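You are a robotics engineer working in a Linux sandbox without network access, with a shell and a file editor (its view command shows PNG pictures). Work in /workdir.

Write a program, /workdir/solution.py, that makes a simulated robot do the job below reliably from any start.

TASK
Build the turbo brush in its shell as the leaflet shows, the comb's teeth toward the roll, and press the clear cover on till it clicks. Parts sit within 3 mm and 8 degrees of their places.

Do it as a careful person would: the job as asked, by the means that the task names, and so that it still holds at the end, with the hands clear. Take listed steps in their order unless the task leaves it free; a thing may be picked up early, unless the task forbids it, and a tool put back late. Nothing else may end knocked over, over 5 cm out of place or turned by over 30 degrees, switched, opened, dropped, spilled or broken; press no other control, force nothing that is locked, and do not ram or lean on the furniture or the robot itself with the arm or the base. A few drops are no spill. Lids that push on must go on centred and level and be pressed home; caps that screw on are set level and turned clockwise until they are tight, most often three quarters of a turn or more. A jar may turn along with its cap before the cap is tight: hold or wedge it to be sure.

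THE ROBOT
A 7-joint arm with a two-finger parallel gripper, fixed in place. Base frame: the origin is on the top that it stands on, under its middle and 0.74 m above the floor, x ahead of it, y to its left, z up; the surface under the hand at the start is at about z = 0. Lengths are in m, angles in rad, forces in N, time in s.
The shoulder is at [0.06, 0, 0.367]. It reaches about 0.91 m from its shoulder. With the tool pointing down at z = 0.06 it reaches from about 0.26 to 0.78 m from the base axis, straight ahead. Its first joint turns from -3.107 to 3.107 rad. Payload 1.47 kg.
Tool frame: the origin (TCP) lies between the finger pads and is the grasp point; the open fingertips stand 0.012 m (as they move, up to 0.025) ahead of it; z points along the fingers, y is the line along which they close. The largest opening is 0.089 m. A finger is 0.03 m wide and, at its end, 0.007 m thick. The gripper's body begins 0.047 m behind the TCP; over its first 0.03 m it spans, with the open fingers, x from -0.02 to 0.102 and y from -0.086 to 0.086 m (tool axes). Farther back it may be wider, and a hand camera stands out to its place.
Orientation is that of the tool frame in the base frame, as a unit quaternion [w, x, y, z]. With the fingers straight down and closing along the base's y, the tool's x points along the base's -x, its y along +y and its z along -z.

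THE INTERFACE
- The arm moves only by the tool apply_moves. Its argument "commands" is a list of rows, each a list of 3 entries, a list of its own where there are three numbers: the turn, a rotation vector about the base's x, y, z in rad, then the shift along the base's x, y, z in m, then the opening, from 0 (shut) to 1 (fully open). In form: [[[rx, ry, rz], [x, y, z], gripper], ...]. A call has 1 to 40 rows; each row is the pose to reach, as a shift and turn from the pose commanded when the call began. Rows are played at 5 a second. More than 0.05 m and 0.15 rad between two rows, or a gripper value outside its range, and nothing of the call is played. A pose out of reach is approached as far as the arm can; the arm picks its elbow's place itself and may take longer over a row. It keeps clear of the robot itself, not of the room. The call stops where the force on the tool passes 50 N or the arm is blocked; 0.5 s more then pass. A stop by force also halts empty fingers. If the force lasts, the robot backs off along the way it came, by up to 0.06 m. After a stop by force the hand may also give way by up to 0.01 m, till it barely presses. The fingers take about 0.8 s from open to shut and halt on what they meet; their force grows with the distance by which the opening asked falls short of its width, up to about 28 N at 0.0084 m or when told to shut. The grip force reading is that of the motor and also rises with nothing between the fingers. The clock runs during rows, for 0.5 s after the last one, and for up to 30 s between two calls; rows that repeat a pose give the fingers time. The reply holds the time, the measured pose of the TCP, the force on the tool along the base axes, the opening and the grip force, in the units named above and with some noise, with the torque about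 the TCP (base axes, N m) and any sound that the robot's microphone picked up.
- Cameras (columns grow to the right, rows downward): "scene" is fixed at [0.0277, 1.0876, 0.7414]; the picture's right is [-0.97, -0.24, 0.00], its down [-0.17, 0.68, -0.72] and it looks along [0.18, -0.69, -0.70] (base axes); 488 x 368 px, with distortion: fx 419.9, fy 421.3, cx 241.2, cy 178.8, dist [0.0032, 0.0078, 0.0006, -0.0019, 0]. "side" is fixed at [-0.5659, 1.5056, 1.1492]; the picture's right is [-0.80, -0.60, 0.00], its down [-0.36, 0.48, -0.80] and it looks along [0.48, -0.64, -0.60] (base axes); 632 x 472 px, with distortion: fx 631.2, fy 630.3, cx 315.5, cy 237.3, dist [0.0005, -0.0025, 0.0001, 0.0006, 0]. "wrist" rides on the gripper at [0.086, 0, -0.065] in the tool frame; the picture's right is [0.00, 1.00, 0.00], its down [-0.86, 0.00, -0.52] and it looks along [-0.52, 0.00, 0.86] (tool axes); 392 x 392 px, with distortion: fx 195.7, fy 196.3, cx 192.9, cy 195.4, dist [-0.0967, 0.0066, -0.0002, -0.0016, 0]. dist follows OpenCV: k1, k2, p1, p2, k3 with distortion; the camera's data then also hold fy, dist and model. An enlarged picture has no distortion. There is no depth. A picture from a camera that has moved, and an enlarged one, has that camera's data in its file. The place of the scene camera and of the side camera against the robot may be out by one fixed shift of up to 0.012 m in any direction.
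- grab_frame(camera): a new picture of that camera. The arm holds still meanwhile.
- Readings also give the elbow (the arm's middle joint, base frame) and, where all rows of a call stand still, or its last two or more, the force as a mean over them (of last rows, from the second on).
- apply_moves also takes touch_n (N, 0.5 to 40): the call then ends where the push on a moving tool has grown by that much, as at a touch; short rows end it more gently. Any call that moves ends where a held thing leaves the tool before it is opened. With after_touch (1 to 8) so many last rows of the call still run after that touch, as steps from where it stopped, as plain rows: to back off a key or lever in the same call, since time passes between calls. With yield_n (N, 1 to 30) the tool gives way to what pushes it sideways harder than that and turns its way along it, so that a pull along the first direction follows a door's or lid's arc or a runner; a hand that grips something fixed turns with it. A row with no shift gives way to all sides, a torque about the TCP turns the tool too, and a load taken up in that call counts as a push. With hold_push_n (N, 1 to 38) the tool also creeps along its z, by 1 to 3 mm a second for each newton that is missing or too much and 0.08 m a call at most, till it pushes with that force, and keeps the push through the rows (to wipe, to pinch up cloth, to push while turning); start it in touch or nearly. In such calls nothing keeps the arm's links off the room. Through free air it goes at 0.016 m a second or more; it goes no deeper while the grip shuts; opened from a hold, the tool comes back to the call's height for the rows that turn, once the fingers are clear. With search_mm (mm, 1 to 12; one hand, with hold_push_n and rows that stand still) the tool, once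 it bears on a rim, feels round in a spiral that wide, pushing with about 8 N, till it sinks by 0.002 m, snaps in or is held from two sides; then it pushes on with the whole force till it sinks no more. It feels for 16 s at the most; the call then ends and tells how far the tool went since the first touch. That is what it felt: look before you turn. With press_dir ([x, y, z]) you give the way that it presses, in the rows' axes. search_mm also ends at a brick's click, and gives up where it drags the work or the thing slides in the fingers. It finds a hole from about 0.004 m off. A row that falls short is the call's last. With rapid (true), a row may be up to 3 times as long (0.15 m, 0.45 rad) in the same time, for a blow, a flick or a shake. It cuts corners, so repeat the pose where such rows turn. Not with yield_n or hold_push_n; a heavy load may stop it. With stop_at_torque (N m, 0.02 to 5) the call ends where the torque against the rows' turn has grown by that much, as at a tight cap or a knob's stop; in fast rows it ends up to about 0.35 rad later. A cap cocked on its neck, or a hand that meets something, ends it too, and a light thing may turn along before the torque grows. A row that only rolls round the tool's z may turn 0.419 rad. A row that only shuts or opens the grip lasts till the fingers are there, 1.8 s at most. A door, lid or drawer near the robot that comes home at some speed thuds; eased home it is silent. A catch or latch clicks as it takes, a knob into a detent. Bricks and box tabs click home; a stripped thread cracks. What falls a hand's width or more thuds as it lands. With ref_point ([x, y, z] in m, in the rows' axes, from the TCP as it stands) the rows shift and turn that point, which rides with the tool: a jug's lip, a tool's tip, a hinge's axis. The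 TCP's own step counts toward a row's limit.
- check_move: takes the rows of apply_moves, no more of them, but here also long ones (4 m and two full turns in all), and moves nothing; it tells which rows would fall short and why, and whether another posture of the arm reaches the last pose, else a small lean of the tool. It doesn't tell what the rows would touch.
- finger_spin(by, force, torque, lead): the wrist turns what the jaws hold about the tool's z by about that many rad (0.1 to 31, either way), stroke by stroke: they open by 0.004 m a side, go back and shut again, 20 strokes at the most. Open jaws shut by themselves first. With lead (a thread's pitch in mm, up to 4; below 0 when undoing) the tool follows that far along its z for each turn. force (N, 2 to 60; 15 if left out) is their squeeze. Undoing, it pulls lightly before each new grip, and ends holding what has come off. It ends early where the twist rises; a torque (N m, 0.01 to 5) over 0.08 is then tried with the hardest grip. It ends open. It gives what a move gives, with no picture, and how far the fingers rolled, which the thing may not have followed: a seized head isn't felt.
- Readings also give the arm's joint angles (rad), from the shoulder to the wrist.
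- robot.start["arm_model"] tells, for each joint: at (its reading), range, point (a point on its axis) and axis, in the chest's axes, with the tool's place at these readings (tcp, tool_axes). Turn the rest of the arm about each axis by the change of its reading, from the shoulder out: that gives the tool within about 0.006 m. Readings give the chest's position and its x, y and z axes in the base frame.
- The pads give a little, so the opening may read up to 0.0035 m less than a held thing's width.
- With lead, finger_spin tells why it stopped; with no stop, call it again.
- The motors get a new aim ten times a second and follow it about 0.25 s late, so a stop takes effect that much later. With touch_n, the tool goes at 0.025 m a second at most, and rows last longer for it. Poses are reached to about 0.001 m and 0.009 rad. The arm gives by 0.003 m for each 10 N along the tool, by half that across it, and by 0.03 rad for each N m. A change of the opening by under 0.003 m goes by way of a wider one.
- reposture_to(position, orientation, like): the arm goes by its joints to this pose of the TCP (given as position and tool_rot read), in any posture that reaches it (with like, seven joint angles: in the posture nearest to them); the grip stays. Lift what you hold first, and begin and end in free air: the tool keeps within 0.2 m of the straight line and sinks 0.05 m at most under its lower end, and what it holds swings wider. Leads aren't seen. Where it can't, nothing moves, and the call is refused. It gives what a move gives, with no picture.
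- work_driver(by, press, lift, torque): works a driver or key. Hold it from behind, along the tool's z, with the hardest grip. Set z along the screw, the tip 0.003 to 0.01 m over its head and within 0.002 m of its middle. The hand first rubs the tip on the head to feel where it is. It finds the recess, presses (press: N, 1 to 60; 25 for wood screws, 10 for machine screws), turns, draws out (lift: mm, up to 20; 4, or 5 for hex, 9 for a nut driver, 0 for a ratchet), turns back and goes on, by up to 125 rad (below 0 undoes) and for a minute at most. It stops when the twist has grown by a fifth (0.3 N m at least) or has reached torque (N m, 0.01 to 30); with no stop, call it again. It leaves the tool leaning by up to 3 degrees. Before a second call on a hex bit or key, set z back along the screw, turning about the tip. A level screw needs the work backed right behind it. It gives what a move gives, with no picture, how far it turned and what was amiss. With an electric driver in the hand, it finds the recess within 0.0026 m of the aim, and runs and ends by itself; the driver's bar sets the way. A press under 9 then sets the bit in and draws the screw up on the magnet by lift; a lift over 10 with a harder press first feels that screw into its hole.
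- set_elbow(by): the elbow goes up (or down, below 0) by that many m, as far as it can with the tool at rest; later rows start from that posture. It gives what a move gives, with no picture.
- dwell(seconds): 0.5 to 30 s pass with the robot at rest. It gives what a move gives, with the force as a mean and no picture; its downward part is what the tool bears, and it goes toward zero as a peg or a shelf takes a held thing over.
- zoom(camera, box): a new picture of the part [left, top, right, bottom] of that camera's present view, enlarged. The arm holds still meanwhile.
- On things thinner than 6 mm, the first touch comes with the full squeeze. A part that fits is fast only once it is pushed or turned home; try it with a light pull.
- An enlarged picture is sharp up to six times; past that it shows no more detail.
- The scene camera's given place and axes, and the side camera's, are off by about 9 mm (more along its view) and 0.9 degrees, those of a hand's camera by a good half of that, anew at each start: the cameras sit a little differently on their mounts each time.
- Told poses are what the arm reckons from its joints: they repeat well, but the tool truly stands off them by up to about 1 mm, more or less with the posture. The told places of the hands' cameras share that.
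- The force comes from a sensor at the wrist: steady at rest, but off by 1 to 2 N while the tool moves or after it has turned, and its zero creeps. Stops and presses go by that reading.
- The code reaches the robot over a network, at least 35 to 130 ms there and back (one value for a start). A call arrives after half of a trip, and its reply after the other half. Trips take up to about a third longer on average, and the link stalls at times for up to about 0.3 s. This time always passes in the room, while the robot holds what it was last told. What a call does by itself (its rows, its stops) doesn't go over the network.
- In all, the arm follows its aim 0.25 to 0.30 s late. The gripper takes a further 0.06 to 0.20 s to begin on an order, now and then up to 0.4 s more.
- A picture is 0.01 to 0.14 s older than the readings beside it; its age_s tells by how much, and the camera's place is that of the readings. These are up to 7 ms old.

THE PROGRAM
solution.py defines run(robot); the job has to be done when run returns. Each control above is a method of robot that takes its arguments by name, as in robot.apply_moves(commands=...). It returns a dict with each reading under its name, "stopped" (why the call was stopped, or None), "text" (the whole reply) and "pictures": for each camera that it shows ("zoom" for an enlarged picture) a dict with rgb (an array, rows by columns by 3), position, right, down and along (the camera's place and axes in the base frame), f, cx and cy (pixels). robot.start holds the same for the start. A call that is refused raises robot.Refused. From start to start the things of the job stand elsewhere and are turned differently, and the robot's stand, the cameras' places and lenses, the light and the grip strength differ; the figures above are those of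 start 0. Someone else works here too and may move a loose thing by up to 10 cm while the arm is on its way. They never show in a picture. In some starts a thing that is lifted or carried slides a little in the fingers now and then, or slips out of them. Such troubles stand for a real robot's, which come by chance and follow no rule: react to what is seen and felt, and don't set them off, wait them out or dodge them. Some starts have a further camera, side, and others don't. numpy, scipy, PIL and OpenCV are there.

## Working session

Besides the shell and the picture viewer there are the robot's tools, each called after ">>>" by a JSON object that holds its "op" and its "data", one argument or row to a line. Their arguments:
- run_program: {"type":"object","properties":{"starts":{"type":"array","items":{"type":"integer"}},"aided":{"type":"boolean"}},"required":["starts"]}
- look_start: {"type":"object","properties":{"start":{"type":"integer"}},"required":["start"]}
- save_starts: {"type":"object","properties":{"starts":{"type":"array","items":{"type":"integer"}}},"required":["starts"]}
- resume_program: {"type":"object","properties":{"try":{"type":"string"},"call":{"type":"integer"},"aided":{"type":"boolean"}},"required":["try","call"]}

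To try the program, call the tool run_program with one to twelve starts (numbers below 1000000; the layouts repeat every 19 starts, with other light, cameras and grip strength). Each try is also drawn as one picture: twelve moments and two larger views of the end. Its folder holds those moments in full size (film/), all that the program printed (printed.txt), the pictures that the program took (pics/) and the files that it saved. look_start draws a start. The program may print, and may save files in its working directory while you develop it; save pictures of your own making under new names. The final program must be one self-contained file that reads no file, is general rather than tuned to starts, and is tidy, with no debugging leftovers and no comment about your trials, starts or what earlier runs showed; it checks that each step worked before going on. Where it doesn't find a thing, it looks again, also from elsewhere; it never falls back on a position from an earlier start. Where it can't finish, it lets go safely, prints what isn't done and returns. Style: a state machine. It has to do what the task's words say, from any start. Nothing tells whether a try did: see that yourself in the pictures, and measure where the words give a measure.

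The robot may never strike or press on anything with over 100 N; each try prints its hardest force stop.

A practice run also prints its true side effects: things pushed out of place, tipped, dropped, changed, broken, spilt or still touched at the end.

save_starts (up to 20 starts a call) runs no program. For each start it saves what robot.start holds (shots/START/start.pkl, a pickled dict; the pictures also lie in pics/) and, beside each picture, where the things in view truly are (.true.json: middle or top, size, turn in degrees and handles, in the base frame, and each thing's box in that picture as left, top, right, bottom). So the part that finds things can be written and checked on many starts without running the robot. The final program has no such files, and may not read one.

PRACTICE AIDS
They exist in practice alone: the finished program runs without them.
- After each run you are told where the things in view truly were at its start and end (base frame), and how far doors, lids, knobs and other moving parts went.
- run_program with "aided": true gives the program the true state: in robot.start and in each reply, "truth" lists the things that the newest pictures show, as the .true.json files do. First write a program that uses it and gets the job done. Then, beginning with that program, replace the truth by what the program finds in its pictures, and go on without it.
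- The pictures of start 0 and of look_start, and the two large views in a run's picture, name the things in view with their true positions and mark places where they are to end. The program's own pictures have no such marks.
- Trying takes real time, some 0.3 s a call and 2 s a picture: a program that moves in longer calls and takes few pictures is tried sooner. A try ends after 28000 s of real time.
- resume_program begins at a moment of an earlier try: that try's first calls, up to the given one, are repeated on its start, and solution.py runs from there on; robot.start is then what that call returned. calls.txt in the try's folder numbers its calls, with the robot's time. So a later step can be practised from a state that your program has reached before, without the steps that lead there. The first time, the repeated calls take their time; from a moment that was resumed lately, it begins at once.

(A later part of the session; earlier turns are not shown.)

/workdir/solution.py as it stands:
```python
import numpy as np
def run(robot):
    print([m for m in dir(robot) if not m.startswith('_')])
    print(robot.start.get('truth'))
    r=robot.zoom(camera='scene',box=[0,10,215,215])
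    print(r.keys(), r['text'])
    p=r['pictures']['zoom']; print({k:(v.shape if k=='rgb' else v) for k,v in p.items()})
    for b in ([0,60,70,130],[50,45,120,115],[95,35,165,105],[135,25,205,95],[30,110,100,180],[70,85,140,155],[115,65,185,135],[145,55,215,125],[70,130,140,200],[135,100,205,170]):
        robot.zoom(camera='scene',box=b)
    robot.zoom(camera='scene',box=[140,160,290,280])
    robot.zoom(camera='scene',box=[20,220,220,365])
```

>>> {"op": "run_program", "data": {
  "starts": [10],
  "aided": true
}}

```text
start 10: the program ran to its end; ended at 1 s after 13 calls; force stops 0; side effects: none; picture: runs/003_start10/film.png
truly, at the start (base frame, m): red comb middle [0.306, -0.026, 0.024], turned -114.0 degrees; bearing block middle [0.308, 0.201, 0.013], turned -43.0 degrees; bearing block middle [0.307, 0.048, 0.022], turned -48.0 degrees; small brush roll middle [0.538, 0.328, 0.034], turned -129.0 degrees; green turbine middle [0.601, 0.279, 0.034], turned -129.0 degrees; orange gear middle [0.698, 0.256, 0.034], turned -129.0 degrees; hose neck middle [0.615, 0.106, 0.019], turned -165.0 degrees; clear turbo brush cover middle [0.37, -0.162, 0.029], turned -140.0 degrees; turbo brush shell middle [0.462, 0.097, 0.026], turned -135.0 degrees; turbo brush leaflet middle [0.662, -0.149, 0.133], turned -134.0 degrees; comb board middle [0.278, -0.014, 0.011], turned -114.0 degrees; axle board middle [0.611, 0.269, 0.019], turned -129.0 degrees
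truly, at the end (base frame, m): red comb middle [0.306, -0.026, 0.024], turned -114.0 degrees; bearing block middle [0.308, 0.201, 0.013], turned -43.0 degrees; bearing block middle [0.307, 0.048, 0.022], turned -48.0 degrees; small brush roll middle [0.538, 0.328, 0.034], turned -129.0 degrees; green turbine middle [0.601, 0.279, 0.034], turned -129.0 degrees; orange gear middle [0.698, 0.256, 0.034], turned -129.0 degrees; hose neck middle [0.615, 0.106, 0.019], turned -165.0 degrees; clear turbo brush cover middle [0.37, -0.162, 0.029], turned -140.0 degrees; turbo brush shell middle [0.462, 0.097, 0.026], turned -135.0 degrees; turbo brush leaflet middle [0.662, -0.149, 0.133], turned -134.0 degrees; comb board middle [0.278, -0.014, 0.011], turned -114.0 degrees; axle board middle [0.611, 0.269, 0.019], turned -129.0 degrees
['Refused', 'start']
[{'name': 'red comb', 'centre': [0.306, -0.026, 0.024], 'size': [0.1, 0.007, 0.03], 'yaw': -114.0, 'tilt': 0, 'foot_top_z': [0.009, 0.039]}, {'name': 'bearing block', 'centre': [0.308, 0.201, 0.013], 'size': [0.008, 0.016, 0.025], 'yaw': -43.0, 'tilt': 0, 'foot_top_z': [0.0, 0.025]}, {'name': 'bearing block', 'centre': [0.307, 0.048, 0.022], 'size': [0.008, 0.016, 0.025], 'yaw': -48.0, 'tilt': 0, 'foot_top_z': [0.009, 0.034]}, {'name': 'small brush roll', 'centre': [0.538, 0.328, 0.034], 'size': [0.148, 0.033, 0.033], 'yaw': -129.0, 'tilt': 11, 'foot_top_z': [0.015, 0.053]}, {'name': 'green turbine', 'centre': [0.601, 0.279, 0.034], 'size': [0.089, 0.043, 0.043], 'yaw': -129.0, 'tilt': 15, 'foot_top_z': [0.008, 0.06]}, {'name': 'orange gear', 'centre': [0.698, 0.256, 0.034], 'size': [0.03, 0.034, 0.034], 'yaw': -129.0, 'tilt': 11, 'foot_top_z': [0.014, 0.054]}, {'name': 'hose neck', 'centre': [0.615, 0.106, 0.019], 'size':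 [0.041, 0.066, 0.041], 'yaw': -165.0, 'tilt': 149, 'foot_top_z': [-0.01, 0.049]}, {'name': 'clear turbo brush cover', 'centre': [0.37, -0.162, 0.029], 'size': [0.172, 0.136, 0.058], 'yaw': -140.0, 'tilt': 0, 'foot_top_z': [0.0, 0.058]}, {'name': 'turbo brush shell', 'centre': [0.462, 0.097, 0.026], 'size': [0.172, 0.164, 0.033], 'yaw': -135.0, 'tilt': 0, 'foot_top_z': [0.009, 0.042]}, {'name': 'turbo brush leaflet', 'centre': [0.662, -0.149, 0.133], 'size': [0.42, 0.193, 0.265], 'yaw': -134.0, 'tilt': 0, 'foot_top_z': [0.0, 0.265]}, {'name': 'comb board', 'centre': [0.278, -0.014, 0.011], 'size': [0.15, 0.1, 0.022], 'yaw': -114.0, 'tilt': 0, 'foot_top_z': [0.0, 0.022]}, {'name': 'axle board', 'centre': [0.611, 0.269, 0.019], 'size': [0.17, 0.26, 0.037], 'yaw': -129.0, 'tilt': 0, 'foot_top_z': [0.0, 0.037]}]
dict_keys(['stopped', 'text', '1.82 times; it has an f, cx and cy of its own', 'truth', 'pictures']) 1.82 times; it has an f, cx and cy of its own
{'position': array([0.4267, 0.8479, 0.6221]), 'right': array([-0.9992,  0.0407,  0.    ]), 'down': array([ 0.0237,  0.5823, -0.8126]), 'along': array([-0.033 , -0.812 , -0.5828]), 'f': 916.4, 'cx': 454.4, 'cy': 306.5, 'age_s': 0.049, 'rgb': (372, 488, 3)}
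```

```bash
cd /workdir; ls runs/003_start10 runs/003_start10/*/; cat runs/003_start10/calls.txt; python3 -c "
import cv2,glob,numpy as np
fs=sorted(glob.glob('runs/003_start10/pics/*zoom*.png'))
ims=[cv2.imread(f) for f in fs]
print([i.shape for i in ims])
def fit(i,s=488):
    o=np.zeros((s,s,3),np.uint8);h,w=i.shape[:2];o[:h,:w]=i[:s,:s];return o
ims=[fit(i) for i in ims]
cv2.imwrite('pics/m1.png',np.vstack([np.hstack(ims[1+r*3:4+r*3]) for r in range(2)]))
cv2.imwrite('pics/m2.png',np.vstack([np.hstack(ims[7+r*3:10+r*3]) for r in range(2)]))
"
```

```text
runs/003_start10:
calls.txt
film
film.png
pics
printed.txt
solution.py

runs/003_start10/film/:
00_0s.png
01_0s.png
02_0s.png
03_0s.png
04_0s.png
05_0s.png
06_1s.png
07_1s.png
08_1s.png
09_1s.png
10_1s.png
11_1s.png

runs/003_start10/pics/:
000_scene.json
000_scene.png
000_side.json
000_side.png
000_wrist.json
000_wrist.png
001_zoom.json
001_zoom.png
002_zoom.json
002_zoom.png
003_zoom.json
003_zoom.png
004_zoom.json
004_zoom.png
005_zoom.json
005_zoom.png
006_zoom.json
006_zoom.png
007_zoom.json
007_zoom.png
008_zoom.json
008_zoom.png
009_zoom.json
009_zoom.png
010_zoom.json
010_zoom.png
011_zoom.json
011_zoom.png
012_zoom.json
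012_zoom.png
013_zoom.json
013_zoom.png
1 0.1 s zoom
2 0.1 s zoom
3 0.2 s zoom
4 0.3 s zoom
5 0.3 s zoom
6 0.4 s zoom
7 0.5 s zoom
8 0.5 s zoom
9 0.6 s zoom
10 0.6 s zoom
11 0.7 s zoom
12 0.8 s zoom
13 0.8 s zoom
[(372, 488, 3), (372, 488, 3), (372, 488, 3), (372, 488, 3), (372, 488, 3), (372, 488, 3), (372, 488, 3), (372, 488, 3), (372, 488, 3), (372, 488, 3), (372, 488, 3), (372, 488, 3), (372, 488, 3)]
```

View /workdir/pics/m1.png

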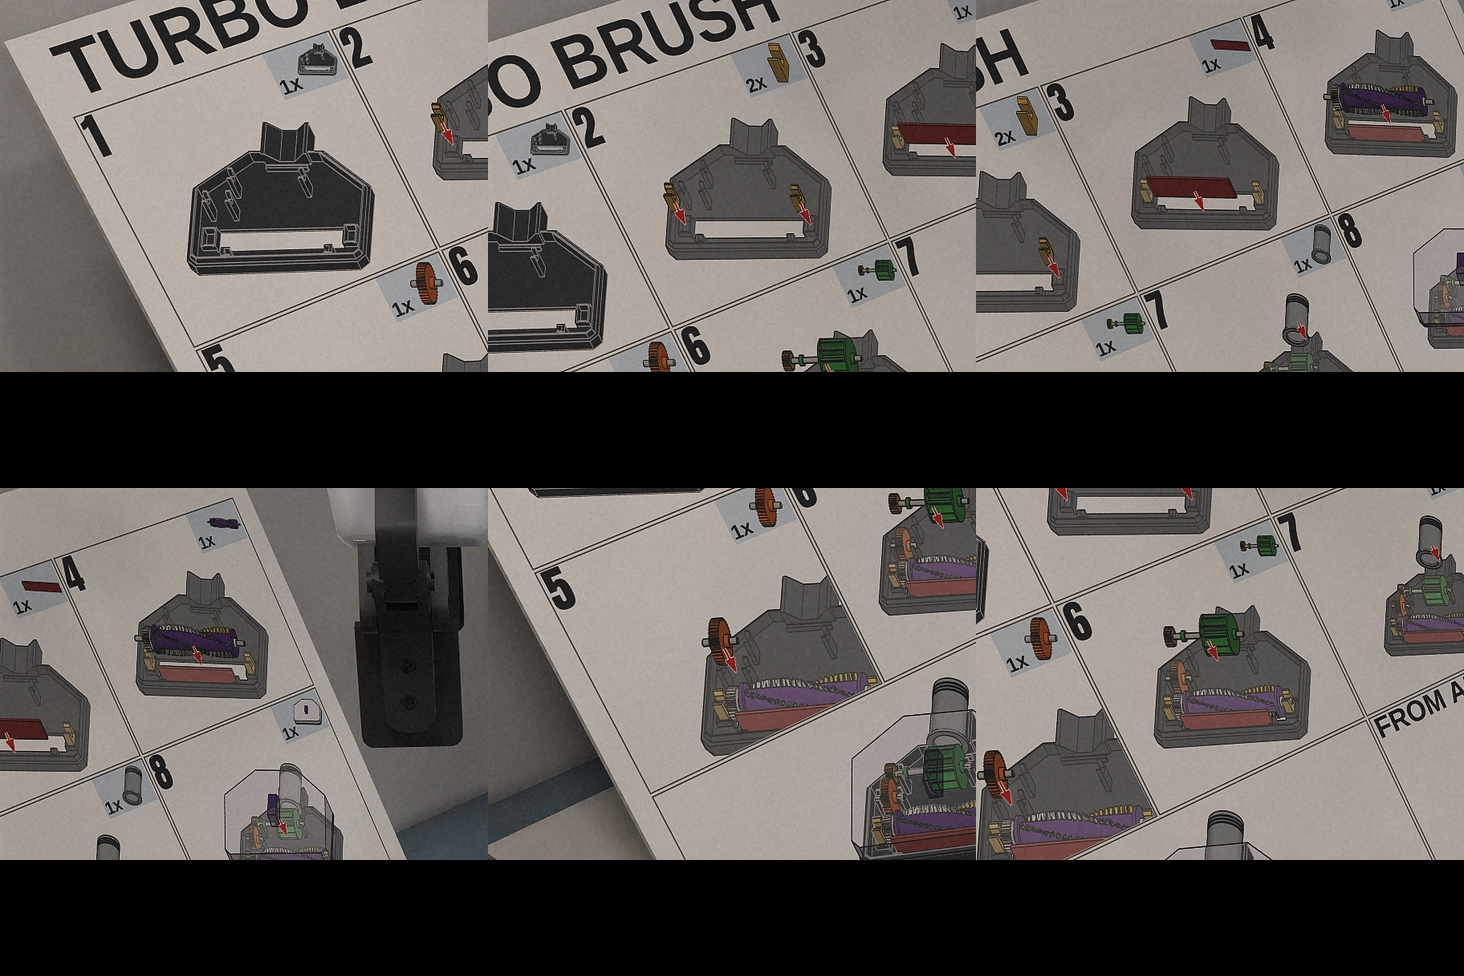

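View /workdir/pics/m2.png

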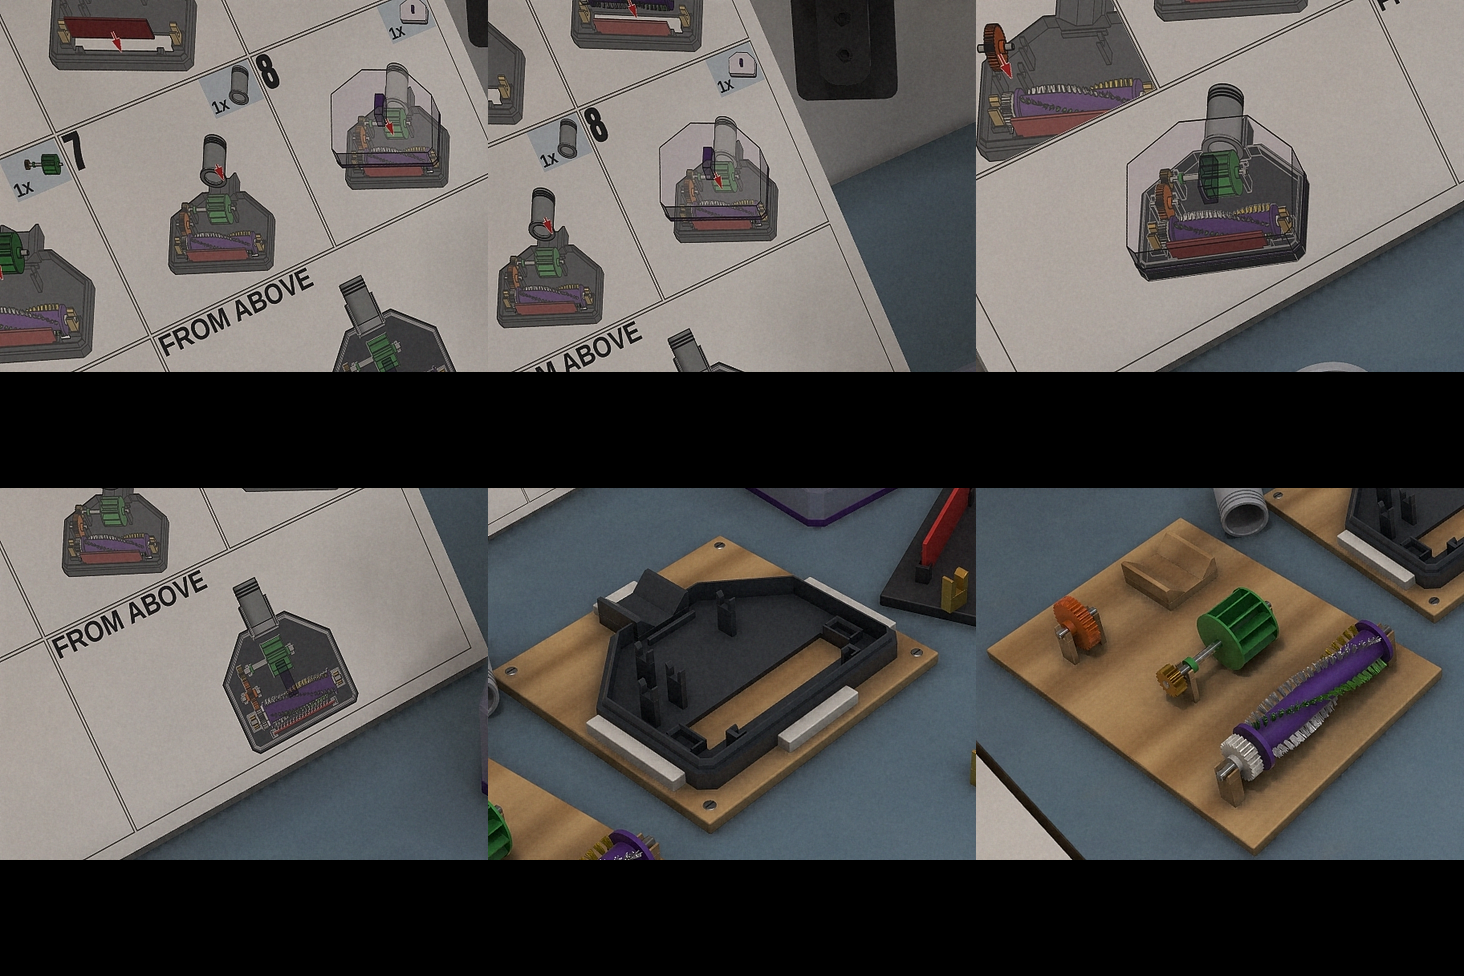

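```bash
cd /workdir; cat > dev/lib0.py <<'EOF'
import numpy as np, time, pickle
from scipy.spatial.transform import Rotation as Rot
def qR(q): return Rot.from_quat([q[1],q[2],q[3],q[0]]).as_matrix()
def Rq(R):
    q=Rot.from_matrix(R).as_quat(); return [float(q[3]),float(q[0]),float(q[1]),float(q[2])]
def Rz(a): return Rot.from_rotvec([0,0,a]).as_matrix()
def Ry(a): return Rot.from_rotvec([0,a,0]).as_matrix()
def Rx(a): return Rot.from_rotvec([a,0,0]).as_matrix()
DOWN=np.diag([-1.,1,-1])
CAM=np.array([0.086,0,-0.065])
class Arm:
    def __init__(s,robot):
        s.r=robot; s.last=robot.start; s.g=1.0; s.log=[]
    @property
    def p(s): return np.array(s.last['position'],float)
    @property
    def R(s): return qR(s.last['tool_rot'])
    def rows(s,p,R,g,speed=1.0,hold=1):
        dp=np.array(p)-s.p; rv=Rot.from_matrix(R@s.R.T).as_rotvec()
        n=int(np.ceil(max(np.linalg.norm(dp)/0.045,np.linalg.norm(rv)/0.14,1e-6)/speed))
        rows=[[list(map(float,rv*k/n)),list(map(float,dp*k/n)),float(g)] for k in range(1,n+1)]
        return rows+[rows[-1]]*hold
    def go(s,p,R,g=None,speed=1.0,hold=1,**kw):
        if g is not None: s.g=g
        t=time.time()
        s.last=s.r.apply_moves(commands=s.rows(p,R,s.g,speed,hold),**kw)
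        print('go',np.round(p,4),'err',np.round(s.p-p,4),np.round(Rot.from_matrix(R@s.R.T).magnitude(),3),s.last['stopped'],s.last['joint angles'],list(s.last.get('pictures',{})),round(time.time()-t,2))
        return s.last
    def zoomat(s,P,z,cam=None):
        cam=cam or s.last['pictures']['wrist']
        d=np.array(P)-cam['position']; x,y=d@cam['right']/(d@cam['along']),d@cam['down']/(d@cam['along'])
        r2=x*x+y*y;k=1+cam['dist'][0]*r2+cam['dist'][1]*r2*r2
        u,v=cam['cx']+cam['f']*x*k,cam['cy']+cam['fy']*y*k
        h=196/z
        u=np.clip(u,h,392-h);v=np.clip(v,h,392-h)
        t=time.time()
        r=s.r.zoom(camera='wrist',box=[int(u-h),int(v-h),int(u+h),int(v+h)])
        p=r['pictures']['zoom']; print('zoom',[int(u-h),int(v-h),int(u+h),int(v+h)],p['f'],p['cx'],p['cy'],p['rgb'].shape,round(time.time()-t,2))
        return p
def view(P,dist,yaw,tilt=0.0):
    """tool pose whose camera looks at P from dist; tilt 0: camera looks straight down; 0.544: tool straight down"""
    R=Rz(yaw)@Ry(0.544-tilt)@DOWN
    al=R@np.array([-0.5175,0,0.8556])
    c=np.array(P)-dist*al
    return c-R@CAM,R
EOF
cat > dev/e1.py <<'EOF'
def run(robot):
    a=Arm(robot)
    S=np.array([0.505,0.108,0.02])
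    p,R=view(S,0.25,0,0.0); a.go(p,R); print(a.last['text'])
    a.zoomat(S,2)
    for dx in (-0.055,0,0.055):
        for dy in (-0.055,0,0.055):
            a.zoomat(S+[dx,dy,0],6)
EOF
cat dev/lib0.py dev/e1.py > solution.py
```

```text
(no output)
```

>>> {"op": "run_program", "data": {
  "starts": [18],
  "aided": true
}}

```text
start 18: the program crashed; ended at 2 s after 1 calls; force stops 0; side effects: none; picture: runs/004_start18/film.png
truly, at the start (base frame, m): red comb middle [0.766, 0.041, 0.024], turned -24.0 degrees; bearing block middle [0.676, 0.071, 0.008], turned -114.0 degrees; bearing block middle [0.641, 0.071, 0.013], turned 31.0 degrees; small brush roll middle [0.284, 0.078, 0.034], turned 7.0 degrees; green turbine middle [0.273, 0.157, 0.034], turned 7.0 degrees; orange gear middle [0.219, 0.242, 0.034], turned 7.0 degrees; hose neck middle [0.166, 0.337, 0.019], turned 104.0 degrees; clear turbo brush cover middle [0.764, 0.213, 0.029], turned -95.0 degrees; turbo brush shell middle [0.505, 0.108, 0.026], turned 0.0 degrees; axle board middle [0.273, 0.172, 0.019], turned 7.0 degrees; turbo brush leaflet middle [0.499, 0.43, 0.133], turned -1.0 degrees; comb board middle [0.754, 0.014, 0.011], turned -24.0 degrees
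truly, at the end (base frame, m): red comb middle [0.766, 0.041, 0.024], turned -24.0 degrees; bearing block middle [0.676, 0.071, 0.008], turned -114.0 degrees; bearing block middle [0.641, 0.071, 0.013], turned 31.0 degrees; small brush roll middle [0.284, 0.078, 0.034], turned 7.0 degrees; green turbine middle [0.273, 0.157, 0.034], turned 7.0 degrees; orange gear middle [0.219, 0.242, 0.034], turned 7.0 degrees; hose neck middle [0.166, 0.337, 0.019], turned 104.0 degrees; clear turbo brush cover middle [0.764, 0.213, 0.029], turned -95.0 degrees; turbo brush shell middle [0.505, 0.108, 0.026], turned 0.0 degrees; comb board middle [0.754, 0.014, 0.011], turned -24.0 degrees; axle board middle [0.273, 0.172, 0.019], turned 7.0 degrees; turbo brush leaflet middle [0.499, 0.43, 0.133], turned -1.0 degrees
go [0.545  0.108  0.1699] err [ 0.     -0.0006 -0.0001] 0.005 None [0.29, 0.724, -0.157, 1.464, 0.182, 1.508, -3.056] [] 0.77
time: 1.9
position: [0.545, 0.1074, 0.1698]
tool_rot: [-0.27, 0.002, 0.963, 0.0]
force: [-0.5, 0.4, 0.4]
wrist_torque: [-0.06, -0.11, 0.04]
finger_gap: 0.0888
grasp_force: 0.1
joint angles: [0.29, 0.724, -0.157, 1.464, 0.182, 1.508, -3.056]
elbow: [0.286, 0.0589, 0.5521]
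joints allow a turn about the tool's z of: [6.283, 0.0]
chest position: [0.0001, 0.0001, 0.367]
chest axes: [[1.0, -0.0001, 0.0], [0.0001, 1.0, 0.0], [0.0, 0.0, 1.0]]
Traceback (most recent call last):
  File "solution.py", line 50, in run
    a.zoomat(S,2)
    ~~~~~~~~^^^^^
  File "solution.py", line 30, in zoomat
    cam=cam or s.last['pictures']['wrist']
               ~~~~~~~~~~~~~~~~~~^^^^^^^^^
KeyError: 'wrist'
```

```bash
cd /workdir; python3 - <<'EOF'
s=open('dev/lib0.py').read()
s=s.replace("cam=cam or s.last['pictures']['wrist']","cam=dict(s.r.start['pictures']['wrist']); R=s.R; cam.update(position=s.p+R@CAM,right=R[:,1],down=R@[-0.8556,0,-0.5175],along=R@[-0.5175,0,0.8556])")
open('dev/lib0.py','w').write(s)
EOF
cat > dev/e1.py <<'EOF'
def run(robot):
    a=Arm(robot)
    S=np.array([0.505,0.108,0.02])
    p,R=view(S,0.25,0,0.0); a.go(p,R); print(a.last['text'])
    t=time.time();r=robot.grab_frame(camera='wrist'); print(r['text'],r.keys(),time.time()-t)
    a.zoomat(S,2)
    for dx in (-0.055,0,0.055):
        for dy in (-0.055,0,0.055):
            a.zoomat(S+[dx,dy,0],6)
EOF
cat dev/lib0.py dev/e1.py > solution.py
```

```text
(no output)
```

>>> {"op": "run_program", "data": {
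  "starts": [18],
  "aided": true
}}

```text
start 18: the program ran to its end; ended at 3 s after 12 calls; force stops 0; side effects: none; picture: runs/005_start18/film.png
truly, at the start (base frame, m): red comb middle [0.766, 0.041, 0.024], turned -24.0 degrees; bearing block middle [0.676, 0.071, 0.008], turned -114.0 degrees; bearing block middle [0.641, 0.071, 0.013], turned 31.0 degrees; small brush roll middle [0.284, 0.078, 0.034], turned 7.0 degrees; green turbine middle [0.273, 0.157, 0.034], turned 7.0 degrees; orange gear middle [0.219, 0.242, 0.034], turned 7.0 degrees; hose neck middle [0.166, 0.337, 0.019], turned 104.0 degrees; clear turbo brush cover middle [0.764, 0.213, 0.029], turned -95.0 degrees; turbo brush shell middle [0.505, 0.108, 0.026], turned 0.0 degrees; axle board middle [0.273, 0.172, 0.019], turned 7.0 degrees; turbo brush leaflet middle [0.499, 0.43, 0.133], turned -1.0 degrees; comb board middle [0.754, 0.014, 0.011], turned -24.0 degrees
truly, at the end (base frame, m): red comb middle [0.766, 0.041, 0.024], turned -24.0 degrees; bearing block middle [0.676, 0.071, 0.008], turned -114.0 degrees; bearing block middle [0.641, 0.071, 0.013], turned 31.0 degrees; small brush roll middle [0.284, 0.078, 0.034], turned 7.0 degrees; green turbine middle [0.273, 0.157, 0.034], turned 7.0 degrees; orange gear middle [0.219, 0.242, 0.034], turned 7.0 degrees; hose neck middle [0.166, 0.337, 0.019], turned 104.0 degrees; clear turbo brush cover middle [0.764, 0.213, 0.029], turned -95.0 degrees; turbo brush shell middle [0.505, 0.108, 0.026], turned 0.0 degrees; comb board middle [0.754, 0.014, 0.011], turned -24.0 degrees; axle board middle [0.273, 0.172, 0.019], turned 7.0 degrees; turbo brush leaflet middle [0.499, 0.43, 0.133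], turned -1.0 degrees
go [0.545  0.108  0.1699] err [-0.0003  0.      0.0001] 0.005 None [0.295, 0.723, -0.162, 1.466, 0.183, 1.504, -3.058] [] 1.06
time: 1.9
position: [0.5447, 0.108, 0.17]
tool_rot: [-0.269, 0.002, 0.963, 0.001]
force: [-0.5, 0.4, 0.5]
wrist_torque: [-0.06, -0.12, 0.03]
finger_gap: 0.0888
grasp_force: 0.1
joint angles: [0.295, 0.723, -0.162, 1.466, 0.183, 1.504, -3.058]
elbow: [0.285, 0.0589, 0.5531]
joints allow a turn about the tool's z of: [6.283, 0.0]
chest position: [0.0001, 0.0001, 0.367]
chest axes: [[1.0, -0.0001, 0.0], [0.0001, 1.0, 0.0], [0.0, 0.0, 1.0]]
taken dict_keys(['stopped', 'text', 'taken', 'truth', 'pictures']) 0.8667020797729492
zoom [94, 97, 290, 293] 371.0 197.0 196.7 (392, 392, 3) 0.52
zoom [117, 120, 182, 185] 1143.1 455.8 452.0 (392, 392, 3) 0.51
zoom [159, 120, 225, 185] 1141.1 200.6 449.2 (392, 392, 3) 0.41
zoom [202, 120, 267, 185] 1137.2 -52.8 451.3 (392, 392, 3) 0.47
zoom [117, 163, 182, 228] 1159.1 456.6 195.2 (392, 392, 3) 0.41
zoom [159, 163, 225, 228] 1155.1 201.0 195.2 (392, 392, 3) 0.39
zoom [202, 162, 268, 228] 1135.2 -52.7 198.2 (392, 392, 3) 0.47
zoom [117, 205, 182, 271] 1125.6 451.7 -55.0 (392, 392, 3) 0.48
zoom [160, 205, 225, 271] 1141.1 197.6 -55.7 (392, 392, 3) 0.41
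zoom [202, 205, 268, 270] 1119.8 -52.0 -51.0 (392, 392, 3) 0.47
```

```bash
cd /workdir; cat > dev/mont.py <<'EOF'
import cv2,sys,glob,numpy as np
def mont(fs,out,cols=4,s=392,label=True):
    ims=[]
    for f in fs:
        i=cv2.imread(f) if isinstance(f,str) else f
        k=s/max(i.shape[:2]); 
        if abs(k-1)>1e-3: i=cv2.resize(i,None,fx=k,fy=k,interpolation=cv2.INTER_CUBIC if k>1 else cv2.INTER_AREA)
        o=np.zeros((s,s,3),np.uint8);o[:i.shape[0],:i.shape[1]]=i[:s,:s]
        if label and isinstance(f,str): cv2.putText(o,f.split('/')[-1][:-4],(3,14),0,0.45,(0,255,255),1)
        ims.append(o)
    while len(ims)%cols: ims.append(np.zeros_like(ims[0]))
    cv2.imwrite(out,np.vstack([np.hstack(ims[r:r+cols]) for r in range(0,len(ims),cols)]))
if __name__=='__main__':
    run=glob.glob(f'runs/{int(sys.argv[1]):03d}_*')[0]
    ids=[]
    for a in sys.argv[2].split(','):
        if '-' in a: x,y=a.split('-'); ids+=range(int(x),int(y)+1)
        else: ids.append(int(a))
    fs=[f for i in ids for f in sorted(glob.glob(f'{run}/pics/{i:03d}_*.png'))]
    mont(fs,sys.argv[5] if len(sys.argv)>5 else 'pics/m1.png',int(sys.argv[3]) if len(sys.argv)>3 else 4,int(sys.argv[4]) if len(sys.argv)>4 else 392)
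EOF
ls runs/005_start18/pics; python3 dev/mont.py 5 1-12 4
```

```text
000_scene.json
000_scene.png
000_side.json
000_side.png
000_wrist.json
000_wrist.png
002_wrist.json
002_wrist.png
003_zoom.json
003_zoom.png
004_zoom.json
004_zoom.png
005_zoom.json
005_zoom.png
006_zoom.json
006_zoom.png
007_zoom.json
007_zoom.png
008_zoom.json
008_zoom.png
009_zoom.json
009_zoom.png
010_zoom.json
010_zoom.png
011_zoom.json
011_zoom.png
012_zoom.json
012_zoom.png
```

View /workdir/pics/m1.png

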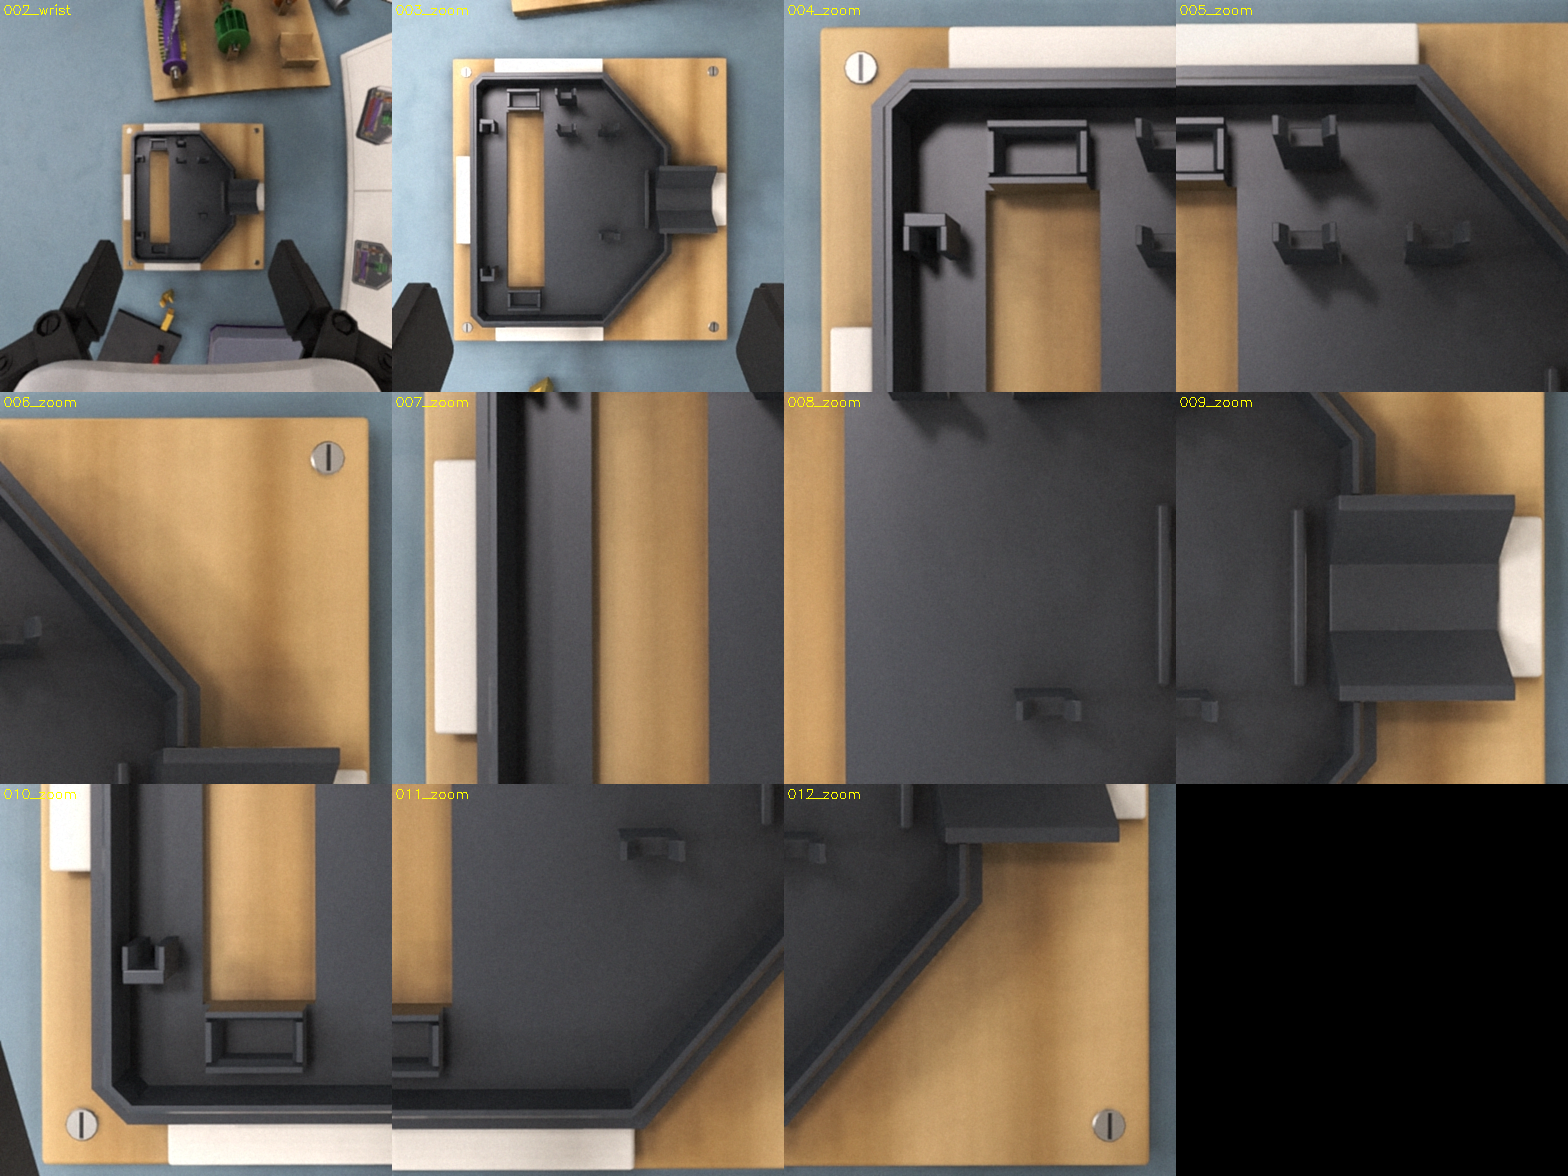

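```bash
cd /workdir; cat > dev/e1.py <<'EOF'
def run(robot):
    a=Arm(robot)
    S=np.array([0.505,0.108,0.02])
    def tiles():
        a.zoomat(S,2)
        for dx in (-0.06,0,0.06):
            for dy in (-0.06,0,0.06):
                a.zoomat(S+[dx,dy,0],5)
    for yaw,tilt in ((0,0.0),(0,0.7),(-1.57,0.7),(-3.14,0.7),(-4.71,0.7)):
        p,R=view(S,0.25,yaw,tilt); a.go(p,R)
        tiles()
EOF
cat dev/lib0.py dev/e1.py > solution.py
```

```text
(no output)
```

>>> {"op": "run_program", "data": {
  "starts": [18]
}}

```text
start 18: the program ran to its end; ended at 20 s after 55 calls; force stops 0; side effects: none; picture: runs/006_start18/film.png
truly, at the start (base frame, m): red comb middle [0.766, 0.041, 0.024], turned -24.0 degrees; bearing block middle [0.676, 0.071, 0.008], turned -114.0 degrees; bearing block middle [0.641, 0.071, 0.013], turned 31.0 degrees; small brush roll middle [0.284, 0.078, 0.034], turned 7.0 degrees; green turbine middle [0.273, 0.157, 0.034], turned 7.0 degrees; orange gear middle [0.219, 0.242, 0.034], turned 7.0 degrees; hose neck middle [0.166, 0.337, 0.019], turned 104.0 degrees; clear turbo brush cover middle [0.764, 0.213, 0.029], turned -95.0 degrees; turbo brush shell middle [0.505, 0.108, 0.026], turned 0.0 degrees; axle board middle [0.273, 0.172, 0.019], turned 7.0 degrees; turbo brush leaflet middle [0.499, 0.43, 0.133], turned -1.0 degrees; comb board middle [0.754, 0.014, 0.011], turned -24.0 degrees
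truly, at the end (base frame, m): red comb middle [0.766, 0.041, 0.024], turned -24.0 degrees; bearing block middle [0.676, 0.071, 0.008], turned -114.0 degrees; bearing block middle [0.641, 0.071, 0.013], turned 31.0 degrees; small brush roll middle [0.284, 0.078, 0.034], turned 7.0 degrees; green turbine middle [0.273, 0.157, 0.034], turned 7.0 degrees; orange gear middle [0.219, 0.242, 0.034], turned 7.0 degrees; hose neck middle [0.166, 0.337, 0.019], turned 104.0 degrees; clear turbo brush cover middle [0.764, 0.213, 0.029], turned -95.0 degrees; turbo brush shell middle [0.505, 0.108, 0.026], turned 0.0 degrees; comb board middle [0.754, 0.014, 0.011], turned -24.0 degrees; axle board middle [0.273, 0.172, 0.019], turned 7.0 degrees; turbo brush leaflet middle [0.499, 0.43, 0.133], turned -1.0 degrees
 3) 0.4
zoom [200, 155, 278, 234] 950.4 -33.4 200.4 (392, 392, 3) 0.45
zoom [113, 186, 191, 265] 947.6 399.2 46.1 (392, 392, 3) 0.46
zoom [153, 186, 232, 265] 954.5 197.3 46.7 (392, 392, 3) 0.41
zoom [194, 186, 272, 265] 945.0 -4.0 45.9 (392, 392, 3) 0.4
go [0.5049 0.174  0.1604] err [0.0002 0.0007 0.0006] 0.004 None [0.684, 0.332, -0.269, 2.142, -0.08, 0.744, -1.087] [] 1.28
zoom [94, 97, 290, 293] 371.0 197.0 196.7 (392, 392, 3) 0.73
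zoom [113, 187, 191, 265] 955.9 401.0 42.2 (392, 392, 3) 0.49
zoom [106, 156, 185, 234] 949.0 430.2 197.9 (392, 392, 3) 0.46
zoom [99, 114, 177, 193] 935.6 467.2 403.5 (392, 392, 3) 0.46
zoom [153, 187, 231, 266] 958.7 199.9 40.9 (392, 392, 3) 0.37
zoom [153, 156, 231, 235] 965.7 199.9 195.6 (392, 392, 3) 0.47
zoom [153, 114, 232, 192] 950.4 197.6 405.5 (392, 392, 3) 0.63
zoom [193, 187, 272, 266] 939.5 -0.7 41.8 (392, 392, 3) 0.39
zoom [199, 156, 278, 235] 943.6 -29.3 195.3 (392, 392, 3) 0.45
zoom [208, 114, 286, 193] 932.9 -72.2 403.5 (392, 392, 3) 0.46
go [0.571  0.1081 0.1604] err [-0.0004  0.0002  0.    ] 0.005 None [0.614, 0.552, -0.473, 1.834, 0.321, 0.993, -0.019] [] 1.26
zoom [94, 96, 290, 292] 371.0 197.0 198.8 (392, 392, 3) 0.72
zoom [193, 186, 272, 264] 940.9 -0.7 49.1 (392, 392, 3) 0.5
zoom [153, 186, 231, 265] 958.7 199.9 46.1 (392, 392, 3) 0.47
zoom [113, 186, 191, 264] 955.9 401.0 47.4 (392, 392, 3) 0.45
zoom [200, 155, 278, 233] 955.9 -34.7 203.0 (392, 392, 3) 0.46
zoom [153, 155, 232, 233] 964.3 197.6 202.8 (392, 392, 3) 0.38
zoom [106, 155, 185, 233] 947.6 430.2 202.6 (392, 392, 3) 0.47
zoom [208, 113, 287, 191] 919.9 -71.2 408.0 (392, 392, 3) 0.47
zoom [153, 112, 232, 191] 949.0 197.3 412.8 (392, 392, 3) 0.41
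zoom [98, 113, 177, 191] 926.3 467.3 408.9 (392, 392, 3) 0.47
go [0.5052 0.042  0.1604] err [-0.0002 -0.0005 -0.0006] 0.005 None [0.805, 0.293, -0.764, 2.306, 0.579, 0.698, 1.164] [] 1.82
zoom [94, 97, 290, 293] 371.0 197.0 196.7 (392, 392, 3) 1.05
zoom [208, 114, 287, 193] 919.9 -71.2 400.9 (392, 392, 3) 0.47
zoom [200, 156, 278, 235] 950.4 -33.4 195.3 (392, 392, 3) 0.49
zoom [193, 187, 271, 265] 953.2 -0.7 42.4 (392, 392, 3) 0.41
zoom [153, 114, 232, 192] 950.4 197.6 405.5 (392, 392, 3) 0.41
zoom [153, 156, 231, 234] 975.7 200.0 197.9 (392, 392, 3) 0.46
zoom [153, 187, 231, 265] 967.1 199.9 42.2 (392, 392, 3) 0.39
zoom [98, 114, 177, 192] 927.6 467.4 404.0 (392, 392, 3) 0.41
zoom [106, 156, 185, 234] 949.0 430.2 197.9 (392, 392, 3) 0.45
zoom [112, 187, 191, 265] 943.6 400.9 44.2 (392, 392, 3) 0.41
```

```bash
cd /workdir; python3 dev/mont.py 6 13-22,24-25 4 392 pics/m1.png; python3 dev/mont.py 6 26-33,35-38 4 392 pics/m2.png
```

```text
(no output)
```

View /workdir/pics/m1.png

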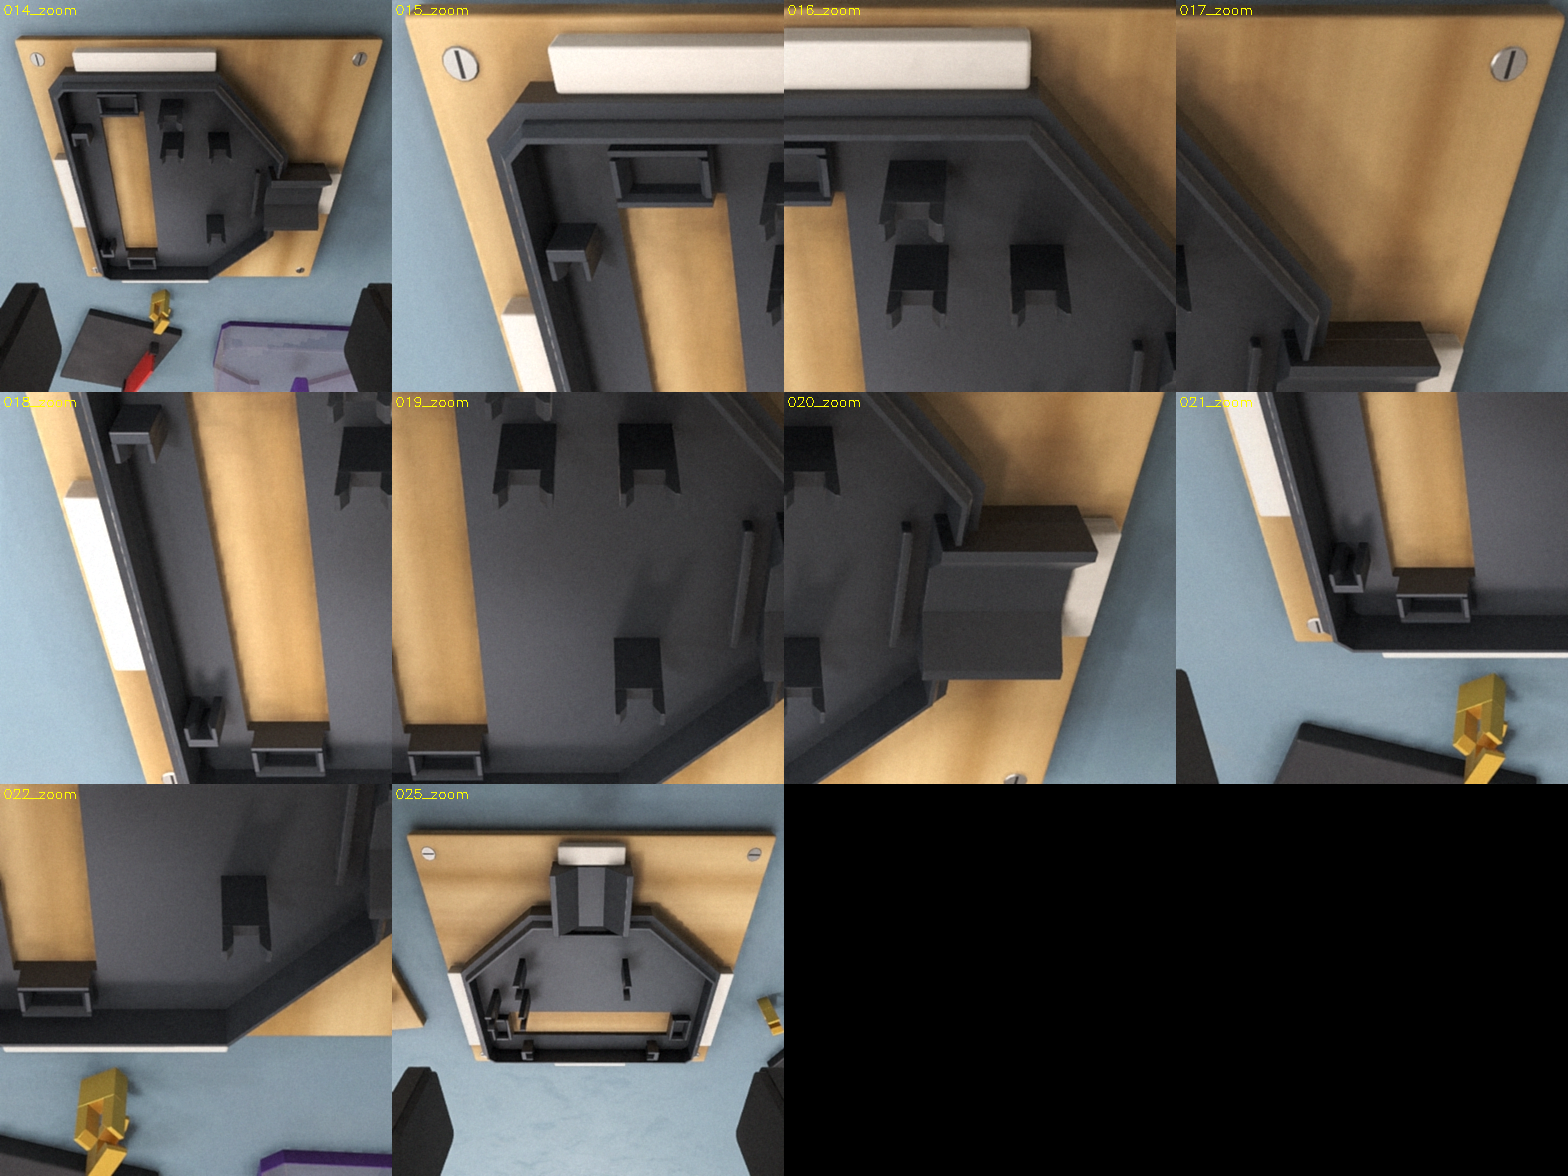

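```bash
cd /workdir; sed -i "s/p=r\['pictures'\]\['zoom'\]; print.*/p=r['pictures']['zoom']/" dev/lib0.py; cat > dev/e1.py <<'EOF'
def run(robot):
    a=Arm(robot)
    T={}
    for t in robot.start['truth']: T.setdefault(t['name'],[]).append(t)
    def visit(P,d,yaw,tilt):
        p,R=view(P,d,yaw,tilt)
        r=robot.check_move(commands=a.rows(p,R,1,hold=0))
        print('CHECK',{k:v for k,v in r.items() if k!='truth'})
        a.go(p,R)
    S=np.array(T['turbo brush shell'][0]['centre']); Y=np.radians(-135)
    scr=[S+Rz(Y)@[x,y,-0.017] for x in (-0.09,0.09) for y in (-0.087,0.087)]
    for yaw,tilt in ((0,0.0),(0,0.6),(-1.57,0.5),(-3.14,0.5),(-4.5,0.5)):
        visit(S,0.25,yaw,tilt); a.zoomat(S,1.8)
        for s in scr: a.zoomat(s,6)
    C=np.array(T['red comb'][0]['centre']); Yc=np.radians(-114)
    for yaw,tilt in ((Yc-np.pi*0.5,0.7),(Yc,0.7),(Yc,0.0),(Yc+np.pi/2,0.7)):
        visit(C,0.22,yaw,tilt); a.zoomat(C,2)
        for dx in (-0.035,0.035): a.zoomat(C+Rz(Yc)@[dx,0,0],6)
    B=np.array([0.308, 0.201, 0.013]); Yb=np.radians(-43)
    for yaw,tilt in ((Yb,0.0),(Yb,0.9),(Yb-np.pi/2,0.9),(Yb-2.4,0.7)):
        visit(B,0.2,yaw,tilt); a.zoomat(B,6)
    C=np.array(T['clear turbo brush cover'][0]['centre']); Yc=np.radians(-140)
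    for yaw,tilt in ((Yc-np.pi*0.5,0.7),(Yc,0.7),(Yc,0.0),(Yc+np.pi/2,0.7)):
        visit(C,0.25,yaw,tilt); a.zoomat(C,2)
        for dx in (-0.045,0.045): 
            for dy in (-0.035,0.035): a.zoomat(C+Rz(Yc)@[dx,dy,0],4)
EOF
cat dev/lib0.py dev/e1.py > solution.py
```

```text
(no output)
```

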